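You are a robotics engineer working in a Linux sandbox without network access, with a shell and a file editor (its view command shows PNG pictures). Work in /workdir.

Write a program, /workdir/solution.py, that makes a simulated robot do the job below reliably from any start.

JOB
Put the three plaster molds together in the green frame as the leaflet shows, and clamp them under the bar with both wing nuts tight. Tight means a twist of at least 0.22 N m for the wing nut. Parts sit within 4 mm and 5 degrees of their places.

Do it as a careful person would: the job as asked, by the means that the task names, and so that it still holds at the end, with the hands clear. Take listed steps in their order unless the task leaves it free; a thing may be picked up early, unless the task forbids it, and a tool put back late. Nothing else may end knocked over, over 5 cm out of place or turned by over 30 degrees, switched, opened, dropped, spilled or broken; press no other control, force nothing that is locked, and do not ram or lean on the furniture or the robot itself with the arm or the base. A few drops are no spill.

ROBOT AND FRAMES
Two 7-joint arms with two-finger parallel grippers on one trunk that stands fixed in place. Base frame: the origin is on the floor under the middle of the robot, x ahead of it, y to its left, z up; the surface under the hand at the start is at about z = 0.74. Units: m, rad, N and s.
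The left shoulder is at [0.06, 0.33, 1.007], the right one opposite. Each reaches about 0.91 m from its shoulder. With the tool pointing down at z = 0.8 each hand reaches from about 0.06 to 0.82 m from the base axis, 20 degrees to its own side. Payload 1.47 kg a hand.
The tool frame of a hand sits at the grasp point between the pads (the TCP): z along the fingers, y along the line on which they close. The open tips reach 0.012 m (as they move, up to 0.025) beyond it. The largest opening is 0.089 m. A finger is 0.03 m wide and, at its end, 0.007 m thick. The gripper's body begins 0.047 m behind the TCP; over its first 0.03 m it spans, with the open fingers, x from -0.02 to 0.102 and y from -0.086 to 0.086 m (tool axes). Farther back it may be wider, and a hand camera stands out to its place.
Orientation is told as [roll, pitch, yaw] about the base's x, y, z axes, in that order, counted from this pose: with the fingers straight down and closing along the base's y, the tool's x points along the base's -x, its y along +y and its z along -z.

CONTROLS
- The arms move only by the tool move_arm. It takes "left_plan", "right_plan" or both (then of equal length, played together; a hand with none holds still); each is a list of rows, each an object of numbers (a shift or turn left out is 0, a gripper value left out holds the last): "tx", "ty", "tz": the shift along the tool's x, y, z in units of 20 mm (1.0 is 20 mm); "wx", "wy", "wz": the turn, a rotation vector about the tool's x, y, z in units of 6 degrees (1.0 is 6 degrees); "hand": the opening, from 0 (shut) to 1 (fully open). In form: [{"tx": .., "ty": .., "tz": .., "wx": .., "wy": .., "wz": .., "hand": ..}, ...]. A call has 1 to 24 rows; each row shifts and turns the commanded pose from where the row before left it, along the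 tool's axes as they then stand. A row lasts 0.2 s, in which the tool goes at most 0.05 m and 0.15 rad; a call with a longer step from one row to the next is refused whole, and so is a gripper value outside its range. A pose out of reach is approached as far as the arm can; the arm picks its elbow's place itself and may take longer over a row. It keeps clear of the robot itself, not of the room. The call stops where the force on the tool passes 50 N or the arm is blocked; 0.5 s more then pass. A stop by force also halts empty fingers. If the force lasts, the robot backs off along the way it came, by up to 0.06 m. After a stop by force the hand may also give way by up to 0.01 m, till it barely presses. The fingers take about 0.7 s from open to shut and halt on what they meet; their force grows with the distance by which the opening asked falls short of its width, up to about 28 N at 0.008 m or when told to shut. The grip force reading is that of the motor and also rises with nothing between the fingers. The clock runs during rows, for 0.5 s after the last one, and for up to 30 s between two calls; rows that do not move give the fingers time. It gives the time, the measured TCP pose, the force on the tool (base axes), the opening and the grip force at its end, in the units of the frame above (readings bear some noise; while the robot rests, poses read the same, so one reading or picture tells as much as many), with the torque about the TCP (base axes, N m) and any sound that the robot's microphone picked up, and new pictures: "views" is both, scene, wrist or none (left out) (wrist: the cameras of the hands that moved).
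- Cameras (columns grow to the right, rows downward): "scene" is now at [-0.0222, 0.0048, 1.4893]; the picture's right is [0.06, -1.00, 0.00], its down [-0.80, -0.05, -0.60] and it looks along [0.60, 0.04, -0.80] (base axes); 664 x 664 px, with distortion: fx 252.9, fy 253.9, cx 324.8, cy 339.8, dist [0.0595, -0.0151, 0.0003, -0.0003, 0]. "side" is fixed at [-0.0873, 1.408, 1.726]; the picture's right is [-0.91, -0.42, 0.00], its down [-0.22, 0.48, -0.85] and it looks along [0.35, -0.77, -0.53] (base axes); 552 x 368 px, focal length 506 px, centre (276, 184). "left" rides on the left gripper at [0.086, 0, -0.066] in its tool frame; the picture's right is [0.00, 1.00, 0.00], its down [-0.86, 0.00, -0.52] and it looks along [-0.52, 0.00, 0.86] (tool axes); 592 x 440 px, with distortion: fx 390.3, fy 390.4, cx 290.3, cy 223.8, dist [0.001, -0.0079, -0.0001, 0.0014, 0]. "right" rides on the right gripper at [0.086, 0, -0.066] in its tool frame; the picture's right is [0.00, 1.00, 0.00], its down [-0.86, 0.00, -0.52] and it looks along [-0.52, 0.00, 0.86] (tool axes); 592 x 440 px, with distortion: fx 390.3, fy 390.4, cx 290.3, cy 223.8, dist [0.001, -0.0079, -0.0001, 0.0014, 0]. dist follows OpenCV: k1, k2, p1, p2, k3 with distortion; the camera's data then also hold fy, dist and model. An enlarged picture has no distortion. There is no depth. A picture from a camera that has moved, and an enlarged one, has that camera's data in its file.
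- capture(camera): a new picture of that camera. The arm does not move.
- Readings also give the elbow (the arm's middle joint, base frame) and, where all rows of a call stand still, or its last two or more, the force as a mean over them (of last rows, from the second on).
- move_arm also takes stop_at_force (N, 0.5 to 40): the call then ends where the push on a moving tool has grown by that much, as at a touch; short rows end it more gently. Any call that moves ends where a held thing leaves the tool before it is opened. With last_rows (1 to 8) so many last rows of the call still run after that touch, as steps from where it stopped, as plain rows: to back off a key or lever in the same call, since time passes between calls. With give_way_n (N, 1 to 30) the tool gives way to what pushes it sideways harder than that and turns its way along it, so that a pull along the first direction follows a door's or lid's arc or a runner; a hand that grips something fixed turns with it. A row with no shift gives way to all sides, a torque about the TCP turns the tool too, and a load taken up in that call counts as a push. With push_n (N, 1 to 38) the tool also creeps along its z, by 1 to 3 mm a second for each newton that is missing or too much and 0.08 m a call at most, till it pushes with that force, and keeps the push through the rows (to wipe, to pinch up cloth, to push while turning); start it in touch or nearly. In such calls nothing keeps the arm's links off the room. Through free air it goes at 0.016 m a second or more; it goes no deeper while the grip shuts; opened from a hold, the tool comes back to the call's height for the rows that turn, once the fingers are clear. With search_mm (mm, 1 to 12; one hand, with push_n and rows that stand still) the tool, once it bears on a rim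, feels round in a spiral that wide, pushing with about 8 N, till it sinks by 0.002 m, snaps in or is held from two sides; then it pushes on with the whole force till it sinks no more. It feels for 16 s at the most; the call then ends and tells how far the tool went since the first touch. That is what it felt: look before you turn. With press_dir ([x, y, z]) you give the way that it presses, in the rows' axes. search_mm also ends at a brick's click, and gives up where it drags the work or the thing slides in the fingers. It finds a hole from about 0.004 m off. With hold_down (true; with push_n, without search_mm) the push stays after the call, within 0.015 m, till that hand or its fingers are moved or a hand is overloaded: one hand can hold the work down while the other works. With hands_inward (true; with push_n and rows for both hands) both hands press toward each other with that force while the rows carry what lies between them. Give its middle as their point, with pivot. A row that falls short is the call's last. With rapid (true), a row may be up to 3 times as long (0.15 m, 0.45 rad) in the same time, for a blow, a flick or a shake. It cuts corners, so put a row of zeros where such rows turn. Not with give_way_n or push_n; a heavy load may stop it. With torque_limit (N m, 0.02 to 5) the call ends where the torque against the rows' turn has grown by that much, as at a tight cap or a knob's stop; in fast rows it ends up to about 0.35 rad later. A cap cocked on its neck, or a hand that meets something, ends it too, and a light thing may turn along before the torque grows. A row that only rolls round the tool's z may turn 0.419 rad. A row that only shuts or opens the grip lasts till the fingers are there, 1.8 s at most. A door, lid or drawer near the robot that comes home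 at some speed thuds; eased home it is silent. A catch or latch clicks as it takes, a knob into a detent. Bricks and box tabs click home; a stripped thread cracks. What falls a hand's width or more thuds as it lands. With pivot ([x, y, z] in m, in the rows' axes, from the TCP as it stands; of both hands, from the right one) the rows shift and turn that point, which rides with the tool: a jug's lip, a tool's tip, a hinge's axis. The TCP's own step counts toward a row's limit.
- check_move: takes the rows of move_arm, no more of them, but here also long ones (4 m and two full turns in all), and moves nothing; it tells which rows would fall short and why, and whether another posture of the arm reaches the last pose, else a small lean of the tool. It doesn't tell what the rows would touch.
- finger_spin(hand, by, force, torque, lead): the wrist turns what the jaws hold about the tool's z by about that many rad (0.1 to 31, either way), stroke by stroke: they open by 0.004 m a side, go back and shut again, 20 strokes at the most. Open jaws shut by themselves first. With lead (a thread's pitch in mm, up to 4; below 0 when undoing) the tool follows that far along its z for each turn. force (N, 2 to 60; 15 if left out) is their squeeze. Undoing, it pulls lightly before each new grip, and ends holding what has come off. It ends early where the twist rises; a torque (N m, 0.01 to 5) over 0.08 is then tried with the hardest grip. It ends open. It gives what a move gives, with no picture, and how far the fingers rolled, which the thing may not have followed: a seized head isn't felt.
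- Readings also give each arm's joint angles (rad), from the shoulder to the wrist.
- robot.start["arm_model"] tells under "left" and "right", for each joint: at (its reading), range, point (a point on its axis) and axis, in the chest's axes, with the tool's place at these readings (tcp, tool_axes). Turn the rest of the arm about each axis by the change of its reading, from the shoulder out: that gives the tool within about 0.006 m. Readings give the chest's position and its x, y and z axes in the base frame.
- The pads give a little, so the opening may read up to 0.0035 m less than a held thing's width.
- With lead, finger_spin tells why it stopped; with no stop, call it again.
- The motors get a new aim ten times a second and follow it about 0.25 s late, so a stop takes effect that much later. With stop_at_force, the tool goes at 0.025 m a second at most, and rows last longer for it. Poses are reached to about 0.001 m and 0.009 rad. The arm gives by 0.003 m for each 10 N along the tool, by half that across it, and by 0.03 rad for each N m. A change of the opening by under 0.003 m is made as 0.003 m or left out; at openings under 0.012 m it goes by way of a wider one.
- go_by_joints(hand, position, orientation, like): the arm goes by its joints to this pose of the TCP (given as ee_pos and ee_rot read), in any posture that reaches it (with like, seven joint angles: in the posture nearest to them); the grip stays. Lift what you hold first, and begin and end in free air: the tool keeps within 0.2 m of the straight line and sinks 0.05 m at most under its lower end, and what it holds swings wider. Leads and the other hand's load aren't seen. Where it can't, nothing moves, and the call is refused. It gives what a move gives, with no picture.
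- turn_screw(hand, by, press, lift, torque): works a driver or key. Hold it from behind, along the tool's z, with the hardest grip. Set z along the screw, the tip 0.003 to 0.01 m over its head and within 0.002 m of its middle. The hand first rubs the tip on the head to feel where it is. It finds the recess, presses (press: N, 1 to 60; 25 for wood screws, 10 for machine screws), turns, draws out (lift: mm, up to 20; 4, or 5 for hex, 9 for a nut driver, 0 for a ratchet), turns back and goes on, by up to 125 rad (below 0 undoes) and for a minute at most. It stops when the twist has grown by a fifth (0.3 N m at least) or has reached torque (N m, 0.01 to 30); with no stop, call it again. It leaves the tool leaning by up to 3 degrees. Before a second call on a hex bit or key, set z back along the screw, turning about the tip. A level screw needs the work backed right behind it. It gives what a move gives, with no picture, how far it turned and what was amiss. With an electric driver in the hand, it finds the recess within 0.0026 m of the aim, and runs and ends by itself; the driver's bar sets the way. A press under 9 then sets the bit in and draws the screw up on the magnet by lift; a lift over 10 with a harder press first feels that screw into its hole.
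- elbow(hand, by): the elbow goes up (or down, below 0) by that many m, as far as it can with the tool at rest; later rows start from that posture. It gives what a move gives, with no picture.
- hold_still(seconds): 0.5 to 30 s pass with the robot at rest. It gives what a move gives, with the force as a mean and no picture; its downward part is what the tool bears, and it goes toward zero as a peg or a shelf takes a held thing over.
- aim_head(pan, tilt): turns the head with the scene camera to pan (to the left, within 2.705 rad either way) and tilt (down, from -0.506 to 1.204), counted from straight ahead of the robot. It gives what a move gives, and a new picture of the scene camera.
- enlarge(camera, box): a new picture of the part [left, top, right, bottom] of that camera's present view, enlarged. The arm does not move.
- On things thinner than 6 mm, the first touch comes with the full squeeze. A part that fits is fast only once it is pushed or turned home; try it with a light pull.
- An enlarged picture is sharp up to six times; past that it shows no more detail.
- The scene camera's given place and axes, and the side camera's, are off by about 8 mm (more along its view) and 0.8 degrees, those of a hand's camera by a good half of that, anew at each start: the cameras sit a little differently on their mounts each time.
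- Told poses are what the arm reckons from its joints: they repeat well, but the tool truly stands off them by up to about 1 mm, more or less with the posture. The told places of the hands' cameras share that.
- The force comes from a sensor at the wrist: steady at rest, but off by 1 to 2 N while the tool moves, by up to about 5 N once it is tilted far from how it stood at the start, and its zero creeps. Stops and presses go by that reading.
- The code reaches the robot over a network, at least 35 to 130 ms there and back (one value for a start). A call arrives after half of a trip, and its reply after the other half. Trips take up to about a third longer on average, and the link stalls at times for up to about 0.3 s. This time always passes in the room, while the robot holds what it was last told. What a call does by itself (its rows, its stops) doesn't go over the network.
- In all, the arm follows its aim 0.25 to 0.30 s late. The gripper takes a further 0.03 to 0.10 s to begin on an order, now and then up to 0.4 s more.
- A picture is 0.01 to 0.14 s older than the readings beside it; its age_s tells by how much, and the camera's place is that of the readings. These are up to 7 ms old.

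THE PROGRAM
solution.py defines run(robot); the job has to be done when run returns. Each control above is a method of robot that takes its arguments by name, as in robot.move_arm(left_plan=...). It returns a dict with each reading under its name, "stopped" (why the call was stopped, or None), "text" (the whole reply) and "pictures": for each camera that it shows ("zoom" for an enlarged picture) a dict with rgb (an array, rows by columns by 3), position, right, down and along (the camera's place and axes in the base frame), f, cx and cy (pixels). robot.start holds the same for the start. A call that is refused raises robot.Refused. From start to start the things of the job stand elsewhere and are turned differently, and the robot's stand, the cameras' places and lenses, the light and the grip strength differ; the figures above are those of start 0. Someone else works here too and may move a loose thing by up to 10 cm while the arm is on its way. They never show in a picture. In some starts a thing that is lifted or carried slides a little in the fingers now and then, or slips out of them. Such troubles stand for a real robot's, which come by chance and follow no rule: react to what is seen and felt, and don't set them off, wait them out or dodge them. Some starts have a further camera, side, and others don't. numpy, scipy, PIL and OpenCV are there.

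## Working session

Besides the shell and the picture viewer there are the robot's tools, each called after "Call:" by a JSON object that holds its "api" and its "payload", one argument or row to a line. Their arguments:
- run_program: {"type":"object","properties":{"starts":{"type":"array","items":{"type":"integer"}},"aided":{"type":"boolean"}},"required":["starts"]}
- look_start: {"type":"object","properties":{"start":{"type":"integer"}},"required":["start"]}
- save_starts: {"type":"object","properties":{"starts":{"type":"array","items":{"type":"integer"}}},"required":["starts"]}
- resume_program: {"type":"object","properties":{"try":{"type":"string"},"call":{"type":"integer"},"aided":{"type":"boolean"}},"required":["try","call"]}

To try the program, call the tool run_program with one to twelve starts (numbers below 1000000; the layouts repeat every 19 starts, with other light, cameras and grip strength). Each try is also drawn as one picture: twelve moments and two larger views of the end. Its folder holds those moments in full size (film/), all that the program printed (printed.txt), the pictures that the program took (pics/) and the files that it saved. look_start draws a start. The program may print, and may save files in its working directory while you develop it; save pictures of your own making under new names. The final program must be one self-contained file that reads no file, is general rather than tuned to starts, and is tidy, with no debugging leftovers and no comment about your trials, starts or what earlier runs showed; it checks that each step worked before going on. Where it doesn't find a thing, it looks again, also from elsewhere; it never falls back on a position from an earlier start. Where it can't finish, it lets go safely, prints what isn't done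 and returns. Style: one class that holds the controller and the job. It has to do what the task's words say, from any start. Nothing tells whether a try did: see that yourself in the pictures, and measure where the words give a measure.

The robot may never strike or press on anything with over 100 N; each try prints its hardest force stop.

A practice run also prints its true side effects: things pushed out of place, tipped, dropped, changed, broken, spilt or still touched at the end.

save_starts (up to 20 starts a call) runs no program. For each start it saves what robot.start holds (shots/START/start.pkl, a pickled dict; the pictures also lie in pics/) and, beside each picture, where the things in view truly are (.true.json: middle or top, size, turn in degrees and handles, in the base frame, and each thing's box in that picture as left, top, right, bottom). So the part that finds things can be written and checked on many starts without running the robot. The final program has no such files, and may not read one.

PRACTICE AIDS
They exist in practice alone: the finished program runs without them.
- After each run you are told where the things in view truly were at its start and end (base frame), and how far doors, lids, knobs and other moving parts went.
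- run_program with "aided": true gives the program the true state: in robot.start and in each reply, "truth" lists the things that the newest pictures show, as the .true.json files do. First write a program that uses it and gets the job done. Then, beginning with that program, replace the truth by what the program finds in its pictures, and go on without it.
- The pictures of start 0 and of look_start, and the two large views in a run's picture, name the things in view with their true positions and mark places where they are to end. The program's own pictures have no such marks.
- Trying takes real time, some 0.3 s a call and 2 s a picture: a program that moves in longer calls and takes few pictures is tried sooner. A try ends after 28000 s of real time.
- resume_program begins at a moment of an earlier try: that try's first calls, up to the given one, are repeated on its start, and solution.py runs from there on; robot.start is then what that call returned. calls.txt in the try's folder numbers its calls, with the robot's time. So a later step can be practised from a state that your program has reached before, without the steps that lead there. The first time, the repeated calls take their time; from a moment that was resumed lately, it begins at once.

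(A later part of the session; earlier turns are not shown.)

```bash
cd /workdir/dev && sed -n 1,290p vis.py
```

```text
from geo import *
from parts import *
# ---------------------------------------------------------------- pictures

GAMMA = 2.2
SWELL = 0.5 * MM  # bright parts seem a little large, and so a little high
MAP = np.stack(np.meshgrid(np.arange(0.12, 0.95, 0.003), np.arange(-0.75, 0.75, 0.003), 0.0), -1)[:, :, 0]


def finger_tip(width):
    """How far the finger tips reach beyond the TCP at an opening."""
    return np.sqrt(0.055 ** 2 - (width / 2 - 0.00894) ** 2) - 0.03004


def fingers_shape(width):
    """The fingers in the tool's frame, a little larger than life."""
    inner, tip = width / 2 / MM - 1, finger_tip(width) / MM + 1.5
    solids = [block(-16.5, 16.5, s * inner, s * (inner + 10), tip - 43, tip) for s in (-1, 1)]
    solids += [np.r_[rect(-11, 11, s * inner, s * (inner + 15), tip - 10),
                     rect(-11, 11, s * inner, s * (inner + 22), tip - 60)] for s in (-1, 1)]
    return shape(solids, [])


def tints_of(image):
    """Maps (0 to 255) of the things' colours, judged against the wood of board and table."""
    light = np.log(image + 4)
    red, yellow, lit = light[..., 0] - light[..., 1], light[..., 1] - light[..., 2], light[..., 1]
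    wood = (red > 0.05) & (red < 0.4) & (yellow > 0.12) & (lit > 3.7)
    usual = [np.median(m[wood]) for m in (red, yellow, lit)] if wood.mean() > 0.05 else (0.22, 0.26, 4.6)
    red, yellow, lit = red - usual[0], yellow - usual[1], lit - usual[2]
    cool = np.clip((-0.06 - yellow) / 0.08, 0, 1) * (lit > -0.6)
    pink = np.clip((red - 0.45 * yellow - 0.04) / 0.06, 0, 1)
    white = np.clip((-0.02 - yellow) / 0.04, 0, 1) * np.clip((lit - 0.1) / 0.2, 0, 1)
    maps = {"green": (red < -0.27) & (yellow > -0.35), "pink": cool * pink,
            "pale": np.maximum(cool, white) * (1 - pink) * (red > -0.3),
            "yellow": (yellow > 0.1) & (lit > 0.1) & (red < 0.25), "orange": (red > 0.3) & (yellow > 0.1)}
    return {name: (255 * m).astype(np.uint8) for name, m in maps.items()}


def make_view(picture, hand=None, tool=None, width=0.0):
    """A picture without distortion, with its camera's told pose."""
    rgb, f = picture["rgb"], picture["f"]
    lens = np.array([[f, 0, picture["cx"]], [0, f, picture["cy"]], [0, 0, 1]])
    if picture.get("dist") is not None:
        true = lens * [[1, 1, 1], [1, picture["fy"] / f, 1], [1, 1, 1]]
        rgb = cv2.undistort(np.ascontiguousarray(rgb), true, np.array(picture["dist"]), None, lens)
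    axes = Rotation.from_matrix(np.c_[picture["right"], picture["down"], picture["along"]])
    told = pose(axes.as_matrix(), picture["position"])
    fingers = [Record(body=fingers_shape(width), pose=tool)] if hand else []
    image = cv2.GaussianBlur(rgb.astype(np.float32) ** GAMMA, (0, 0), 0.8) ** (1 / GAMMA)
    return Record(image=image, tints=tints_of(image), f=f, centre=lens[:2, 2] - 0.5, hand=hand,
                  size=np.array(rgb.shape[1::-1]), told=told, pose=told, fingers=fingers)


def reduced(view, by):
    """The view with so many times fewer pixels each way."""
    image = cv2.resize(view.image, None, fx=1 / by, fy=1 / by, interpolation=cv2.INTER_AREA)
    return Record(**dict(vars(view), image=image, f=view.f / by, centre=(view.centre + 0.5) / by - 0.5,
                         size=view.size // by))


def project(view, points):
    """Pixels of points (base frame), and whether they are within the picture."""
    local = (points - view.pose[:3, 3]) @ view.pose[:3, :3]
    pixels = view.f * local[..., :2] / np.maximum(local[..., 2:], 0.01) + view.centre
    within = (pixels > 4) & (pixels < view.size - 5)
    return pixels, (local[..., 2] > 0.01) & within[..., 0] & within[..., 1]


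def in_sight(view, points, blockers):
    """Which points are in the picture and hidden neither by the fingers nor by the blockers."""
    seen, eye = project(view, points)[1], view.pose[:3, 3]
    blockers = view.fingers + [item for item in blockers if item.kind != "board"]
    middles = np.array([item.pose[:3, 3] - eye for item in blockers]).reshape(-1, 3)
    misses = (middles ** 2).sum(1)[:, None] - (middles @ unit(points - eye).T) ** 2
    for item, miss in zip(blockers, misses):
        near = seen & (miss < item.body.radius ** 2)
        if near.any():
            back = inverse(item.pose)
            seen[near] = ~hidden(item.body, moved(back, points[near]), moved(back, eye))
    return seen


def edges_in(view, item, scene):
    """A thing's visible edge points: in the base frame, as pixels, and their normals in the picture."""
    points, tangents = seen_edges(item.body, moved(inverse(item.pose), view.pose[:3, 3]))
    points, tangents = moved(item.pose, points), tangents @ item.pose[:3, :3].T
    keep = in_sight(view, points, but(scene, item))
    keep &= np.abs((tangents * unit(points - view.pose[:3, 3])).sum(1)) < 0.93
    points, tangents = points[keep], tangents[keep]
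    pixels = project(view, points)[0]
    run = unit(project(view, points + 0.1 * MM * tangents)[0] - pixels)
    return points, pixels, np.c_[-run[:, 1], run[:, 0]]


def sample(image, pixels):
    pixels = pixels.astype(np.float32)
    return cv2.remap(image, pixels[..., 0], pixels[..., 1], cv2.INTER_LINEAR, borderMode=cv2.BORDER_REPLICATE)


def edge_offsets(view, pixels, normals, reach):
    """For each point, how far along its normal the picture's likeliest edge lies, and its trust (0 to 1).
    With a long reach, the points first vote on a shift that they share."""
    steps = np.arange(-reach - 2, reach + 3)
    line = pixels[:, None] + steps[:, None] * normals[:, None]
    run = normals[:, None, ::-1] * (1, -1)
    profile = sum(sample(view.image, line + k * run) for k in (-1.5, 0, 1.5)) / 3
    contrast = np.linalg.norm(profile[:, 3:-1] - profile[:, 1:-3], axis=2) / 2
    light = profile ** GAMMA
    slope = np.linalg.norm(light[:, 2:] - light[:, :-2], axis=2)
    before, here, after = slope[:, :-2], slope[:, 1:-1], slope[:, 2:]
    offset = steps[2:-2] + 0.5 * (before - after) / np.minimum(before - 2 * here + after, -1e-6)
    trust = np.where((here > before) & (here >= after) & (contrast > 2.0), np.minimum(contrast / 8, 1), 0.0)
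    each, shared = np.arange(len(pixels)), 0.0
    if reach > 7:
        shifts = np.array([(u, v) for u in steps for v in steps if np.hypot(u, v) < reach])
        votes = cv2.GaussianBlur(trust * np.sqrt(contrast), (7, 1), 1.3)
        tally = votes[each, np.rint(shifts @ normals.T).astype(int) + reach].sum(1)
        shared = normals @ shifts[tally.argmax(), :, None]
    trust = trust / (1 + (3.5 * (offset - shared) / min(reach, 7)) ** 2)
    best = each, trust.argmax(1)
    return np.where(trust[best] > 0, offset[best], 0.0), trust[best]


# ---------------------------------------------------------------- fitting

def stiffness(sigmas, axes=np.eye(3)):
    """The weight of a guess whose errors along and about the axes are given in mm and degrees."""
    both = np.kron(np.eye(2), axes)
    return both @ np.diag((np.array(sigmas) * np.repeat([MM, np.pi / 180], 3)) ** -2) @ both.T


FLAT = stiffness([20, 20, 1, 0.1, 0.1, 5])
SLIDING = stiffness([30, 30, 0.01, 0.001, 0.001, 5])
RESTING = stiffness([4, 4, 2, 3, 3, 4])
LEVEL = stiffness([4, 4, 2, 0.001, 0.001, 5])


def adjust(views, loose, scene, reaches, sway=0.0, mounts=None):
    """Moves the loose things, given as (thing, stiffness), until their edges lie on those of the
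    pictures. Each camera may sway by about so many mm; given mounts are calibrated too."""
    guesses, sways = [item.pose for item, _ in loose], [np.eye(4)] * len(views)
    hands, bases = list(mounts or ()), [view.pose for view in views]
    size = 6 * (len(loose) + len(views) + len(hands))
    for reach in reaches:
        normal, pull = np.zeros((size, size)), np.zeros(size)
        for v, view in enumerate(views):
            cameras = [len(loose) + v] + ([len(loose) + len(views) + hands.index(view.hand)] if hands else [])
            for k, (item, _) in enumerate(loose):
                edges = [edges_in(view, part, scene) for part in [item] + item.riders]
                points, pixels, normals = (np.vstack(column) for column in zip(*edges))
                if len(points) < 12:
                    continue
                offset, trust = edge_offsets(view, pixels, normals, reach)
                weight = 0.3 * trust ** 2
                local = moved(inverse(view.pose), points)
                push = view.f / local[:, 2:] * np.c_[normals, -(normals * local[:, :2]).sum(1) / local[:, 2]]
                camera, push = -np.c_[push, np.cross(local, push)], push @ view.pose[:3, :3].T
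                jacobian = np.c_[push, np.cross(points - item.pose[:3, 3], push), np.tile(camera, len(cameras))]
                at = np.add.outer(6 * np.array([k] + cameras), np.arange(6)).ravel()
                normal[np.ix_(at, at)] += jacobian.T @ (jacobian * weight[:, None])
                pull[at] += jacobian.T @ (weight * offset)
        priors = [(offset_of(item.pose, guess), stiff) for (item, stiff), guess in zip(loose, guesses)]
        priors += [(to_twist(s), stiffness(np.repeat([sway, sway / 8], 3) + 1e-4)) for s in sways]
        priors += [(to_twist(mounts[hand]), stiffness(np.repeat([7, 0.6], 3))) for hand in hands]
        for k, (offset, stiff) in enumerate(priors):
            normal[6 * k:6 * k + 6, 6 * k:6 * k + 6] += stiff
            pull[6 * k:6 * k + 6] -= stiff @ offset
        steps = iter(np.linalg.solve(normal, pull).reshape(-1, 6))
        for item, _ in loose:
            set_pose(item, nudged(item.pose, next(steps)))
        sways = [s @ from_twist(next(steps)) for s in sways]
        for hand in hands:
            mounts[hand] = mounts[hand] @ from_twist(next(steps))
        for view, base, s in zip(views, bases, sways):
            view.pose = (view.told @ mounts[view.hand] if hands else base) @ s


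def rate(views, item, scene):
    """How well the pictures bear a thing out: the shares of its edges and of its colour that
    they show, and the length of edge (m) that is in sight."""
    hits, colours, tint = [np.zeros(0)], [np.zeros(0)], KINDS[item.kind].tint
    for view in views:
        points, pixels, normals = edges_in(view, item, scene)
        if len(points) >= 12:
            slack = max(0.8, 0.6 * MM * view.f / np.linalg.norm(item.pose[:3, 3] - view.pose[:3, 3]))
            offset, trust = edge_offsets(view, pixels, normals, min(7, int(3 * slack) + 2))
            hits.append(np.minimum(3 * trust, 1) * np.exp(-0.5 * (offset / slack) ** 2))
            inward = pixels + 3 * unit(pixels.mean(0) - pixels)
            colours.append(sample(view.tints[tint], inward[None])[0] / 255 if tint else np.ones(1))
    hits, colours = np.concatenate(hits), np.concatenate(colours)
    return Record(edges=hits.sum() / (len(hits) + 1), colour=colours.sum() / (len(colours) + 1),
                  length=len(hits) * item.body.step)


def merit(item):
    return (item.rating.edges - 0.3) * item.rating.length


def refined(views, kind, place, scene, stiff=stiffness([10, 10, 6, 8, 8, 8]), reaches=(9, 7, 6, 4, 3, 3)):
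    """A thing fitted to the pictures from a rough pose, with its rating."""
    item = thing(kind, place)
    adjust(views, [(item, stiff)], scene, reaches)
    item.rating = rate(views, item, scene)
    return item


def slid(views, place, rise):
    """A pose raised along the line of sight, so that it looks much the same."""
    sight = sum(unit(place[:3, 3] - view.pose[:3, 3]) * (project(view, place[:3, 3])[1] + 0.01) for view in views)
    return shift(*rise * sight / sight[2]) @ place


def floor_gap(body, place):
    gaps = FLOORS - lowest(body, place)
    return gaps[np.abs(gaps).argmin()]


def likeliest_rest(views, nut, scene):
    """A nut is too small to show its tilt well: it is tried on each of the rests that it is near."""
    best, least = nut.pose, rate(views, nut, scene).edges - 0.04
    for rest, spin in product(KINDS["nut"].rests, KINDS["nut"].spins):
        way = nut.pose @ inverse(rest @ spin)
        yaw = np.degrees(np.arctan2(way[1, 0] - way[0, 1], way[0, 0] + way[1, 1]))
        place = shift(*nut.pose[:3, 3]) @ turn("z", yaw) @ rest @ spin
        if apart(place, nut.pose)[1] < 40:
            place = slid(views, place, floor_gap(nut.body, place))
            fit = refined(views, "nut", place, scene, LEVEL, (12, 9, 7, 5, 4, 3))
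            if fit.rating.edges > least:
                best, least = fit.pose, fit.rating.edges
    return best


def settle(views, item, scene):
    """Levels a thing that seems nearly level, and sets it on the floor that it is near: heights are
    known better than they are seen."""
    upwards, others = item.pose[2, :3], but(scene, item)
    if item.kind == "nut":
        item.pose = likeliest_rest(views, item, others)
    elif np.abs(item.body.corners @ (upwards - np.rint(upwards))).max() < 1.7 * MM:
        item.pose = item.pose @ pose(Rotation.align_vectors([upwards], [np.rint(upwards)])[0].as_matrix())
        adjust(views, [(item, LEVEL)], others, (7, 5, 4, 3))
    if -0.0045 < floor_gap(item.body, item.pose) < 0.003:
        item.pose = slid(views, item.pose, floor_gap(item.body, item.pose))


# ---------------------------------------------------------------- searching

def outline_mask(view, items):
    mask = np.zeros(view.size[::-1], np.uint8)
    for item in items:
        for solid in item.body.solids:
            hull = cv2.convexHull(project(view, moved(item.pose, solid))[0].clip(-2000, 3000).astype(np.int32))
            cv2.fillConvexPoly(mask, hull, 1)
            cv2.polylines(mask, [hull], True, 1, 30 if item.body.radius > 0.3 else 6)
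    return mask


def colour_map(views, tint, height, scene):
    """Over MAP at that height: the share of the views that show a colour clear of the scene's things."""
    total = 0.0
    for view in views:
        clear = 1 - outline_mask(view, view.fingers + [item for item in scene if item.kind != "board"])
        layers = cv2.merge([clear * view.tints[tint], 255 * clear])
        pixels, inside = project(view, MAP + height * UP)
        total = total + sample(layers, pixels) * inside[..., None] / 255
    return total[..., 0] / (total[..., 1] + 0.3)


def edge_fields(view, middle, scale, half):
    """Around a pixel, rescaled: for each of 8 directions, how near (0 to 100) an edge runs that way."""
    warp = np.c_[scale * np.eye(2), half - scale * middle]
    image = cv2.GaussianBlur(view.image, (0, 0), 0.6 / scale) if scale < 0.6 else view.image
    patch = cv2.warpAffine(image, warp, (2 * half, 2 * half), borderMode=cv2.BORDER_REPLICATE)
    dx, dy = cv2.Sobel(patch, cv2.CV_32F, 1, 0), cv2.Sobel(patch, cv2.CV_32F, 0, 1)
    gain = 4 * max(1.0, scale)
    edges = cv2.Canny((gain * dx).astype(np.int16), (gain * dy).astype(np.int16), 60, 120, L2gradient=True)
    way = np.arctan2(2 * (dx * dy).sum(2), (dx * dx - dy * dy).sum(2)) * 4 / np.pi
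    gaps = [cv2.distanceTransform(((edges == 0) | (np.abs((way - k + 4) % 8 - 4) > 0.9)).astype(np.uint8),
                                  cv2.DIST_L2, 3) for k in range(8)]
    return (100 / (1 + np.minimum(gaps, 99) ** 2 / 5)).astype(np.uint8)


def search(views, kind, spot, rotations, span, floors, scene):
    """For each rotation the best place of a thing near a spot, by its edges: (score, pose), best first."""
    body = KINDS[kind].body
    grain = 0.3 * MM + body.radius / 65
    steps = np.arange(-span, span + grain, 1.5 * grain)
    shifts = np.stack(np.meshgrid(steps, steps, np.array(floors) - floors[0]), -1).reshape(-1, 3)
    trials = [thing(kind, set_on(body, rotation, *spot[:2], floors[0])) for rotation in rotations]
```

```bash
cd /workdir/dev && sed -n 290,546p vis.py
```

```text
    trials = [thing(kind, set_on(body, rotation, *spot[:2], floors[0])) for rotation in rotations]
    scores, centre = np.zeros((len(trials), len(shifts))), trials[0].pose[:3, 3]
    for view in views:
        middle = project(view, centre)[0]
        scale = moved(inverse(view.pose), centre)[2] / view.f / grain
        slides = np.rint(scale * (project(view, centre + shifts)[0] - middle)).astype(int)
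        wide, half = np.abs(slides).max(), int(1.4 * body.radius / grain)
        windows = sliding_window_view(edge_fields(view, middle, scale, half + wide), (2 * wide + 1,) * 2, (1, 2))
        for k, trial in enumerate(trials):
            _, pixels, normals = edges_in(view, trial, scene)
            at = np.rint(scale * (pixels - middle) + half).astype(int).clip(0, 2 * half - 1)
            way = np.rint(np.arctan2(normals[:, 1], normals[:, 0]) * 8 / np.pi).astype(int) % 8
            total = windows[way[::2], at[::2, 1], at[::2, 0]].sum(0, dtype=np.uint16)
            scores[k] += total[slides[:, 1] + wide, slides[:, 0] + wide] / 50 - 0.4 * len(at)
    found = [(row.max() * body.step, shift(*shifts[row.argmax()]) @ t.pose) for row, t in zip(scores, trials)]
    return sorted(found, key=lambda option: -option[0])


def attitudes(kind, stage):
    """The rotations to try: first upright, then on the other faces, then leaning on something."""
    known = KINDS[kind]
    leans = [turn("z", -a) @ turn("x", 16) @ turn("z", a) for a in range(0, 360 // len(known.spins), 45)]
    rests = (known.rests[:known.usual], known.rests[known.usual:],
             [lean @ rest for lean in leans for rest in known.rests[:known.usual]],
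             [turn("xy", (a, b)) for a in range(0, 360, 30) for b in (-60, -30, 0, 30, 60)])[stage]
    step = np.degrees(4 * MM / known.body.radius + 0.04) * (1 + (stage > 2))
    return [turn("z", yaw) @ rest for rest in rests
            for yaw in np.arange(0, 360 / len(known.spins) if abs(rest[2, 2]) > 0.999 else 360, step)]


def alike(kind, a, b, distance, degrees):
    """Whether two poses of a thing look the same, within so much."""
    return any((np.array(apart(a @ spin, b)) < (distance, degrees)).all() for spin in KINDS[kind].spins)


def is_convincing(item, least):
    return item.rating.edges > least and item.rating.colour > 0.35 and item.rating.length > 6 * item.body.radius


def right_way_round(views, item, scene):
    """A half turned end for end has nearly the same edges: the best of its four ways."""
    flips = [turn(axis, 180) for axis in "xyz"] if item.kind == "half" else []
    return max([item] + [refined(views, "half", item.pose @ flip, scene) for flip in flips], key=merit)


def recognise(views, kinds, spot, floor, scene, span=0.03, stages=3):
    """The thing on a floor near a spot that the pictures bear out best, or None if they don't show the spot."""
    views = [view for view in views if in_sight(view, spot[None], scene)[0]]
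    views = sorted(views, key=lambda view: np.linalg.norm(project(view, spot)[0] - view.centre + (0, 40)))[:5]
    floors = floor + np.array([-0.012, -0.006, 0.0])
    found = []
    for stage in range(stages if views else 0):
        for kind in kinds:
            starts = []
            for _, place in search(views[:3], kind, spot, attitudes(kind, stage), span, floors, scene):
                if len(starts) < 3 and not any(alike(kind, place, other, 1.0, 25) for other in starts):
                    starts.append(place)
            found += [refined(views, kind, place, scene) for place in starts]
        if max(found, key=merit).rating.edges > 0.68:
            break
    return right_way_round(views, max(found, key=merit), scene) if found else None


def strongest(votes, blur, tried):
    """The place and strength of the strongest patch in a colour map, away from the spots tried."""
    votes = cv2.GaussianBlur(votes, (0, 0), blur / 0.003)
    for spot in tried:
        votes[np.linalg.norm(MAP[..., :2] - spot[:2], axis=2) < 0.035] = 0.0
    at = np.unravel_index(votes.argmax(), votes.shape)
    return MAP[at], votes[at]


def lacking(scene, kinds):
    return [kind for kind in kinds if sum(item.kind == kind for item in scene) < KINDS[kind].count]


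def find_parts(views, scene, allowed):
    """Adds to the scene the lacking small parts that the pictures show on the allowed part of MAP:
    first the plain ones, then doubtful ones, then those on other things."""
    groups = ((("collar",), 0.013, 0.013, 0.35), (("foot", "half"), 0.023, 0.013, 0.35), (("nut",), 0.008, 0.008, 0.15))
    over_frame = (np.abs(moved(inverse(scene[0].pose), MAP)[..., :2]) < (0.18, 0.07)).all(2)
    passes = [(0.62, False, BOARD, allowed), (0.48, False, BOARD, allowed), (0.55, True, BOARD, allowed)]
    passes += [(0.58, True, floor, allowed & over_frame) for floor in FLOORS[3:]]
    for (least, on_others, floor, area), (kinds, height, blur, faint) in product(passes, groups):
        tried, tint = [], KINDS[kinds[0]].tint
        while lacking(scene, kinds) and len(tried) < (4 if floor == BOARD else 2):
            known = [item for item in scene if not on_others or KINDS[item.kind].tint == tint]
            spot, strength = strongest(colour_map(views, tint, floor + height, known) * area, blur, tried)
            if strength < faint:
                break
            item = recognise(views, lacking(scene, kinds), spot + (floor + height) * UP, floor, scene)
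            if item and is_convincing(item, least) and is_vacant(item, scene):
                settle(views, item, scene)
                scene.append(item)
            else:
                tried.append(spot)


def is_vacant(item, scene):
    """Whether no known thing lies where a new one is thought to be."""
    core = moved(item.pose, 0.6 * item.body.corners)
    return not any(apart(item.pose, other.pose)[0] < 0.015
                   or (clearance(other.body, moved(inverse(other.pose), core)) < 0).mean() > 0.2
                   for other in scene if other.kind != "board")


def find_large(views, kind, spot, yaws, span, scene, floor=BOARD):
    """A large thing that stands upright near a spot, turned by one of the yaws."""
    views = [view for view in views if in_sight(view, spot[None], [])[0]]
    views.sort(key=lambda view: np.linalg.norm(project(view, spot)[0] - view.centre))
    rotations = [turn("z", yaw) for yaw in yaws]
    for part in (1, 0.4, 0.2):
        place = search(views[:4], kind, spot, rotations, part * span, [floor], scene)[0][1]
        spot = place[:3, 3]
    return thing(kind, place)


def patch_of(views, tint, scene):
    """The cells of MAP in the strongest large patch of a colour; None if there is none."""
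    votes = colour_map(views, tint, 0.765, scene)
    spot, strength = strongest(votes, 0.03, [])
    patches = cv2.connectedComponents((cv2.GaussianBlur(votes, (0, 0), 3) > 0.35).astype(np.uint8))[1]
    near = (np.linalg.norm(MAP - spot, axis=2) < 0.03) & (patches > 0)
    return MAP[patches == np.bincount(patches[near]).argmax()] if strength > 0.2 and near.any() else None


def find_by_colour(views, kind, scene):
    """The frame or the bar, from the patch of its colour; None if there is none."""
    cells = patch_of(views, KINDS[kind].tint, scene)
    if cells is None:
        return None
    axis = np.linalg.svd(cells - cells.mean(0), full_matrices=False)[2][0]
    yaw = np.degrees(np.arctan2(axis[1], axis[0])) % 180 - 180
    return find_large(views, kind, cells.mean(0) + 0.765 * UP, yaw + np.arange(-8, 9, 2), 0.06, scene)


def find_setting(views, overview, mounts):
    """Calibrates the hands' cameras, and gives frame, board, leaflet and bar; nothing without the frame."""
    frame = find_by_colour(views, "frame", [])
    if frame is None:
        return []
    yaws = heading(frame.pose) + np.arange(-30, 31, 2)
    leaflet = find_large([overview], "leaflet", moved(frame.pose, np.array([0, 0.19, 0])), yaws, 0.12, [], TABLE)
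    bar = find_by_colour(views, "bar", [frame, leaflet])
    scene = [frame, leaflet] + [bar] * (bar is not None)
    adjust(views, [(item, FLAT) for item in but(scene, leaflet)], scene, (20, 16, 12, 10, 7, 5, 4), 0.5, mounts)
    boards = [find_large(some, "board", frame.pose[:3, 3], yaws[10:-10], 0.15, scene, TABLE)
              for some in ([overview], views)]
    for item in boards + [leaflet]:
        adjust(views, [(item, SLIDING)], scene, (24, 24, 16, 16, 10, 7, 5))
    return [frame, max(boards, key=lambda board: rate(views, board, scene).edges)] + scene[1:]


def find_rag(views):
    """The orange rag as an obstacle, in a list that is empty if there is none."""
    cells = patch_of(views, "orange", [])
    if cells is None:
        return []
    middle = cells.mean(0)
    solid = np.r_[cells - middle, 0.7 * (cells - middle) + 0.08 * UP] / MM
    return [Record(body=shape([solid[ConvexHull(solid).vertices]], []), pose=shift(*middle + TABLE * UP))]


def on_table(board):
    """The part of MAP that isn't beyond the table's front edge, which the board lies close to."""
    return moved(inverse(board.pose), MAP)[..., 1] > -0.2


def follow_thing(view, item, scene, stiff, nudges=()):
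    """The best fit of a thing to a close view, from its pose and, if need be, from the nudged ones."""
    fits, others = [], but(scene, item)
    for guess in [item.pose] + [nudge @ item.pose for nudge in nudges]:
        rough = thing(item.kind, guess)
        adjust([reduced(view, 3)], [(rough, stiff)], others, (12, 9, 6, 4))
        fits += [refined([view], item.kind, place, others, stiff, (10, 8, 6, 5, 4, 3)) for place in (guess, rough.pose)]
        if max(fits, key=merit).rating.edges > 0.65:
            break
    return max(fits, key=merit)


def follow_held(view, item, scene, tool, width, play):
    """The fit of a thing in the fingers, where it may slide and swing, and wobble by some degrees.
    A change in height is trusted only if it is clear; a nut is too small to show one."""
    tips = tool @ shift(z=finger_tip(width) - 0.008)
    slips = [tips @ slip @ inverse(tips) for slip in (shift(z=0.008), turn("y", 14), turn("y", -14))]
    fit = follow_thing(view, item, scene, stiffness([5, 1, 5, play, 8, play], tool[:3, :3]), slips)
    rise = fit.pose[2, 3] - item.pose[2, 3] - SWELL
    fit.dz = rise + SWELL  #DBG
    doubt = 1.0 if item.kind == "nut" else np.exp(-(rise / (1.6 * MM)) ** 2)
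    fit.pose = slid([view], fit.pose, -SWELL - doubt * rise)
    return fit


def tippings(item):
    """The ways in which a block may have tipped, with one side on a rim."""
    base = item.pose @ shift(z=item.body.low[2])
    return [base @ shift(z=0.002) @ turn(axis, angle) @ inverse(base) for axis in "xy" for angle in (-7, 7)]


def follow_resting(view, item, scene):
    """The fit of a thing at rest; a nut may have tipped over."""
    others = but(scene, item)
    fit = follow_thing(view, item, scene, RESTING, tippings(item) if item.kind != "nut" else ())
    if item.kind == "nut":
        fit = refined([view], "nut", likeliest_rest([view], fit, others), others, LEVEL, (3,))
        floor = lowest(item.body, item.pose) + floor_gap(item.body, item.pose)
        if fit.rating.edges < 0.68:
            other = recognise([view], ["nut"], item.pose[:3, 3], max(floor, BOARD), others, 0.02)
            better = other and is_convincing(other, fit.rating.edges + 0.04) and is_vacant(other, others)
            fit = other if better else fit
    z = fit.pose[2, 3]  #DBG
    settle([view], fit, others)
    fit.dz = z - fit.pose[2, 3]  #DBG
    return fit


def follow_screwed(view, nut, scene):
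    """The fit of a nut on its stud, at the height that it was left at."""
    fit = follow_thing(view, nut, scene, LEVEL)
    fit.dz = fit.pose[2, 3] - nut.pose[2, 3]  #DBG
    fit.pose = slid([view], fit.pose, nut.pose[2, 3] - fit.pose[2, 3])
    return fit


def follow_neighbour(view, item, scene):
    """Fits a resting thing anew if the view shows it well; gives whether it may still be there."""
    if rate([view], item, scene).length < 6 * item.body.radius:
        return True
    fit = refined([view], item.kind, item.pose, but(scene, item), stiffness([2, 2, 2, 1.5, 1.5, 3]))
    if fit.rating.edges < 0.55 and item.slot is not None:
        LOG("  neighbour first", show(fit))  #DBG
        fit = max(fit, follow_thing(view, item, scene, RESTING, tippings(item)), key=merit)
    if fit.rating.edges > 0.55:
        item.pose = fit.pose
        settle([view], item, scene)
    if fit.rating.edges < 0.45: LOG("  neighbour", show(fit))  #DBG
    return fit.rating.edges > 0.33


def frame_share(views, frame, scene):
    """The share of the edges of the frame and its riders that the views bear out; 1 if they hardly show them."""
    ratings = [rate(views, item, scene) for item in [frame] + frame.riders]
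    length = sum(rating.length for rating in ratings)
    return sum(rating.edges * rating.length for rating in ratings) / length if length > 0.5 else 1.0


def follow_frame(views, frame, scene):
    """Fits the frame and its riders anew, far only if that is clearly better; gives their share."""
    if frame_share(views, frame, scene) < 1:
        adjust(views, [(frame, stiffness([1, 1, 0.01, 0.001, 0.001, 0.25]))], scene, (5, 4, 3))
    near, share = frame.pose, frame_share(views, frame, scene)
    if share < 0.65:
        adjust(views, [(frame, stiffness([3, 3, 0.01, 0.001, 0.001, 0.5]))], scene, (12, 9, 7, 5, 4, 3))
        if frame_share(views, frame, scene) < max(share + 0.08, 0.52):
            set_pose(frame, near)
    LOG("  frame", round(share, 2), round(frame_share(views, frame, scene), 2), show(frame))  #DBG
    return frame_share(views, frame, scene)
```

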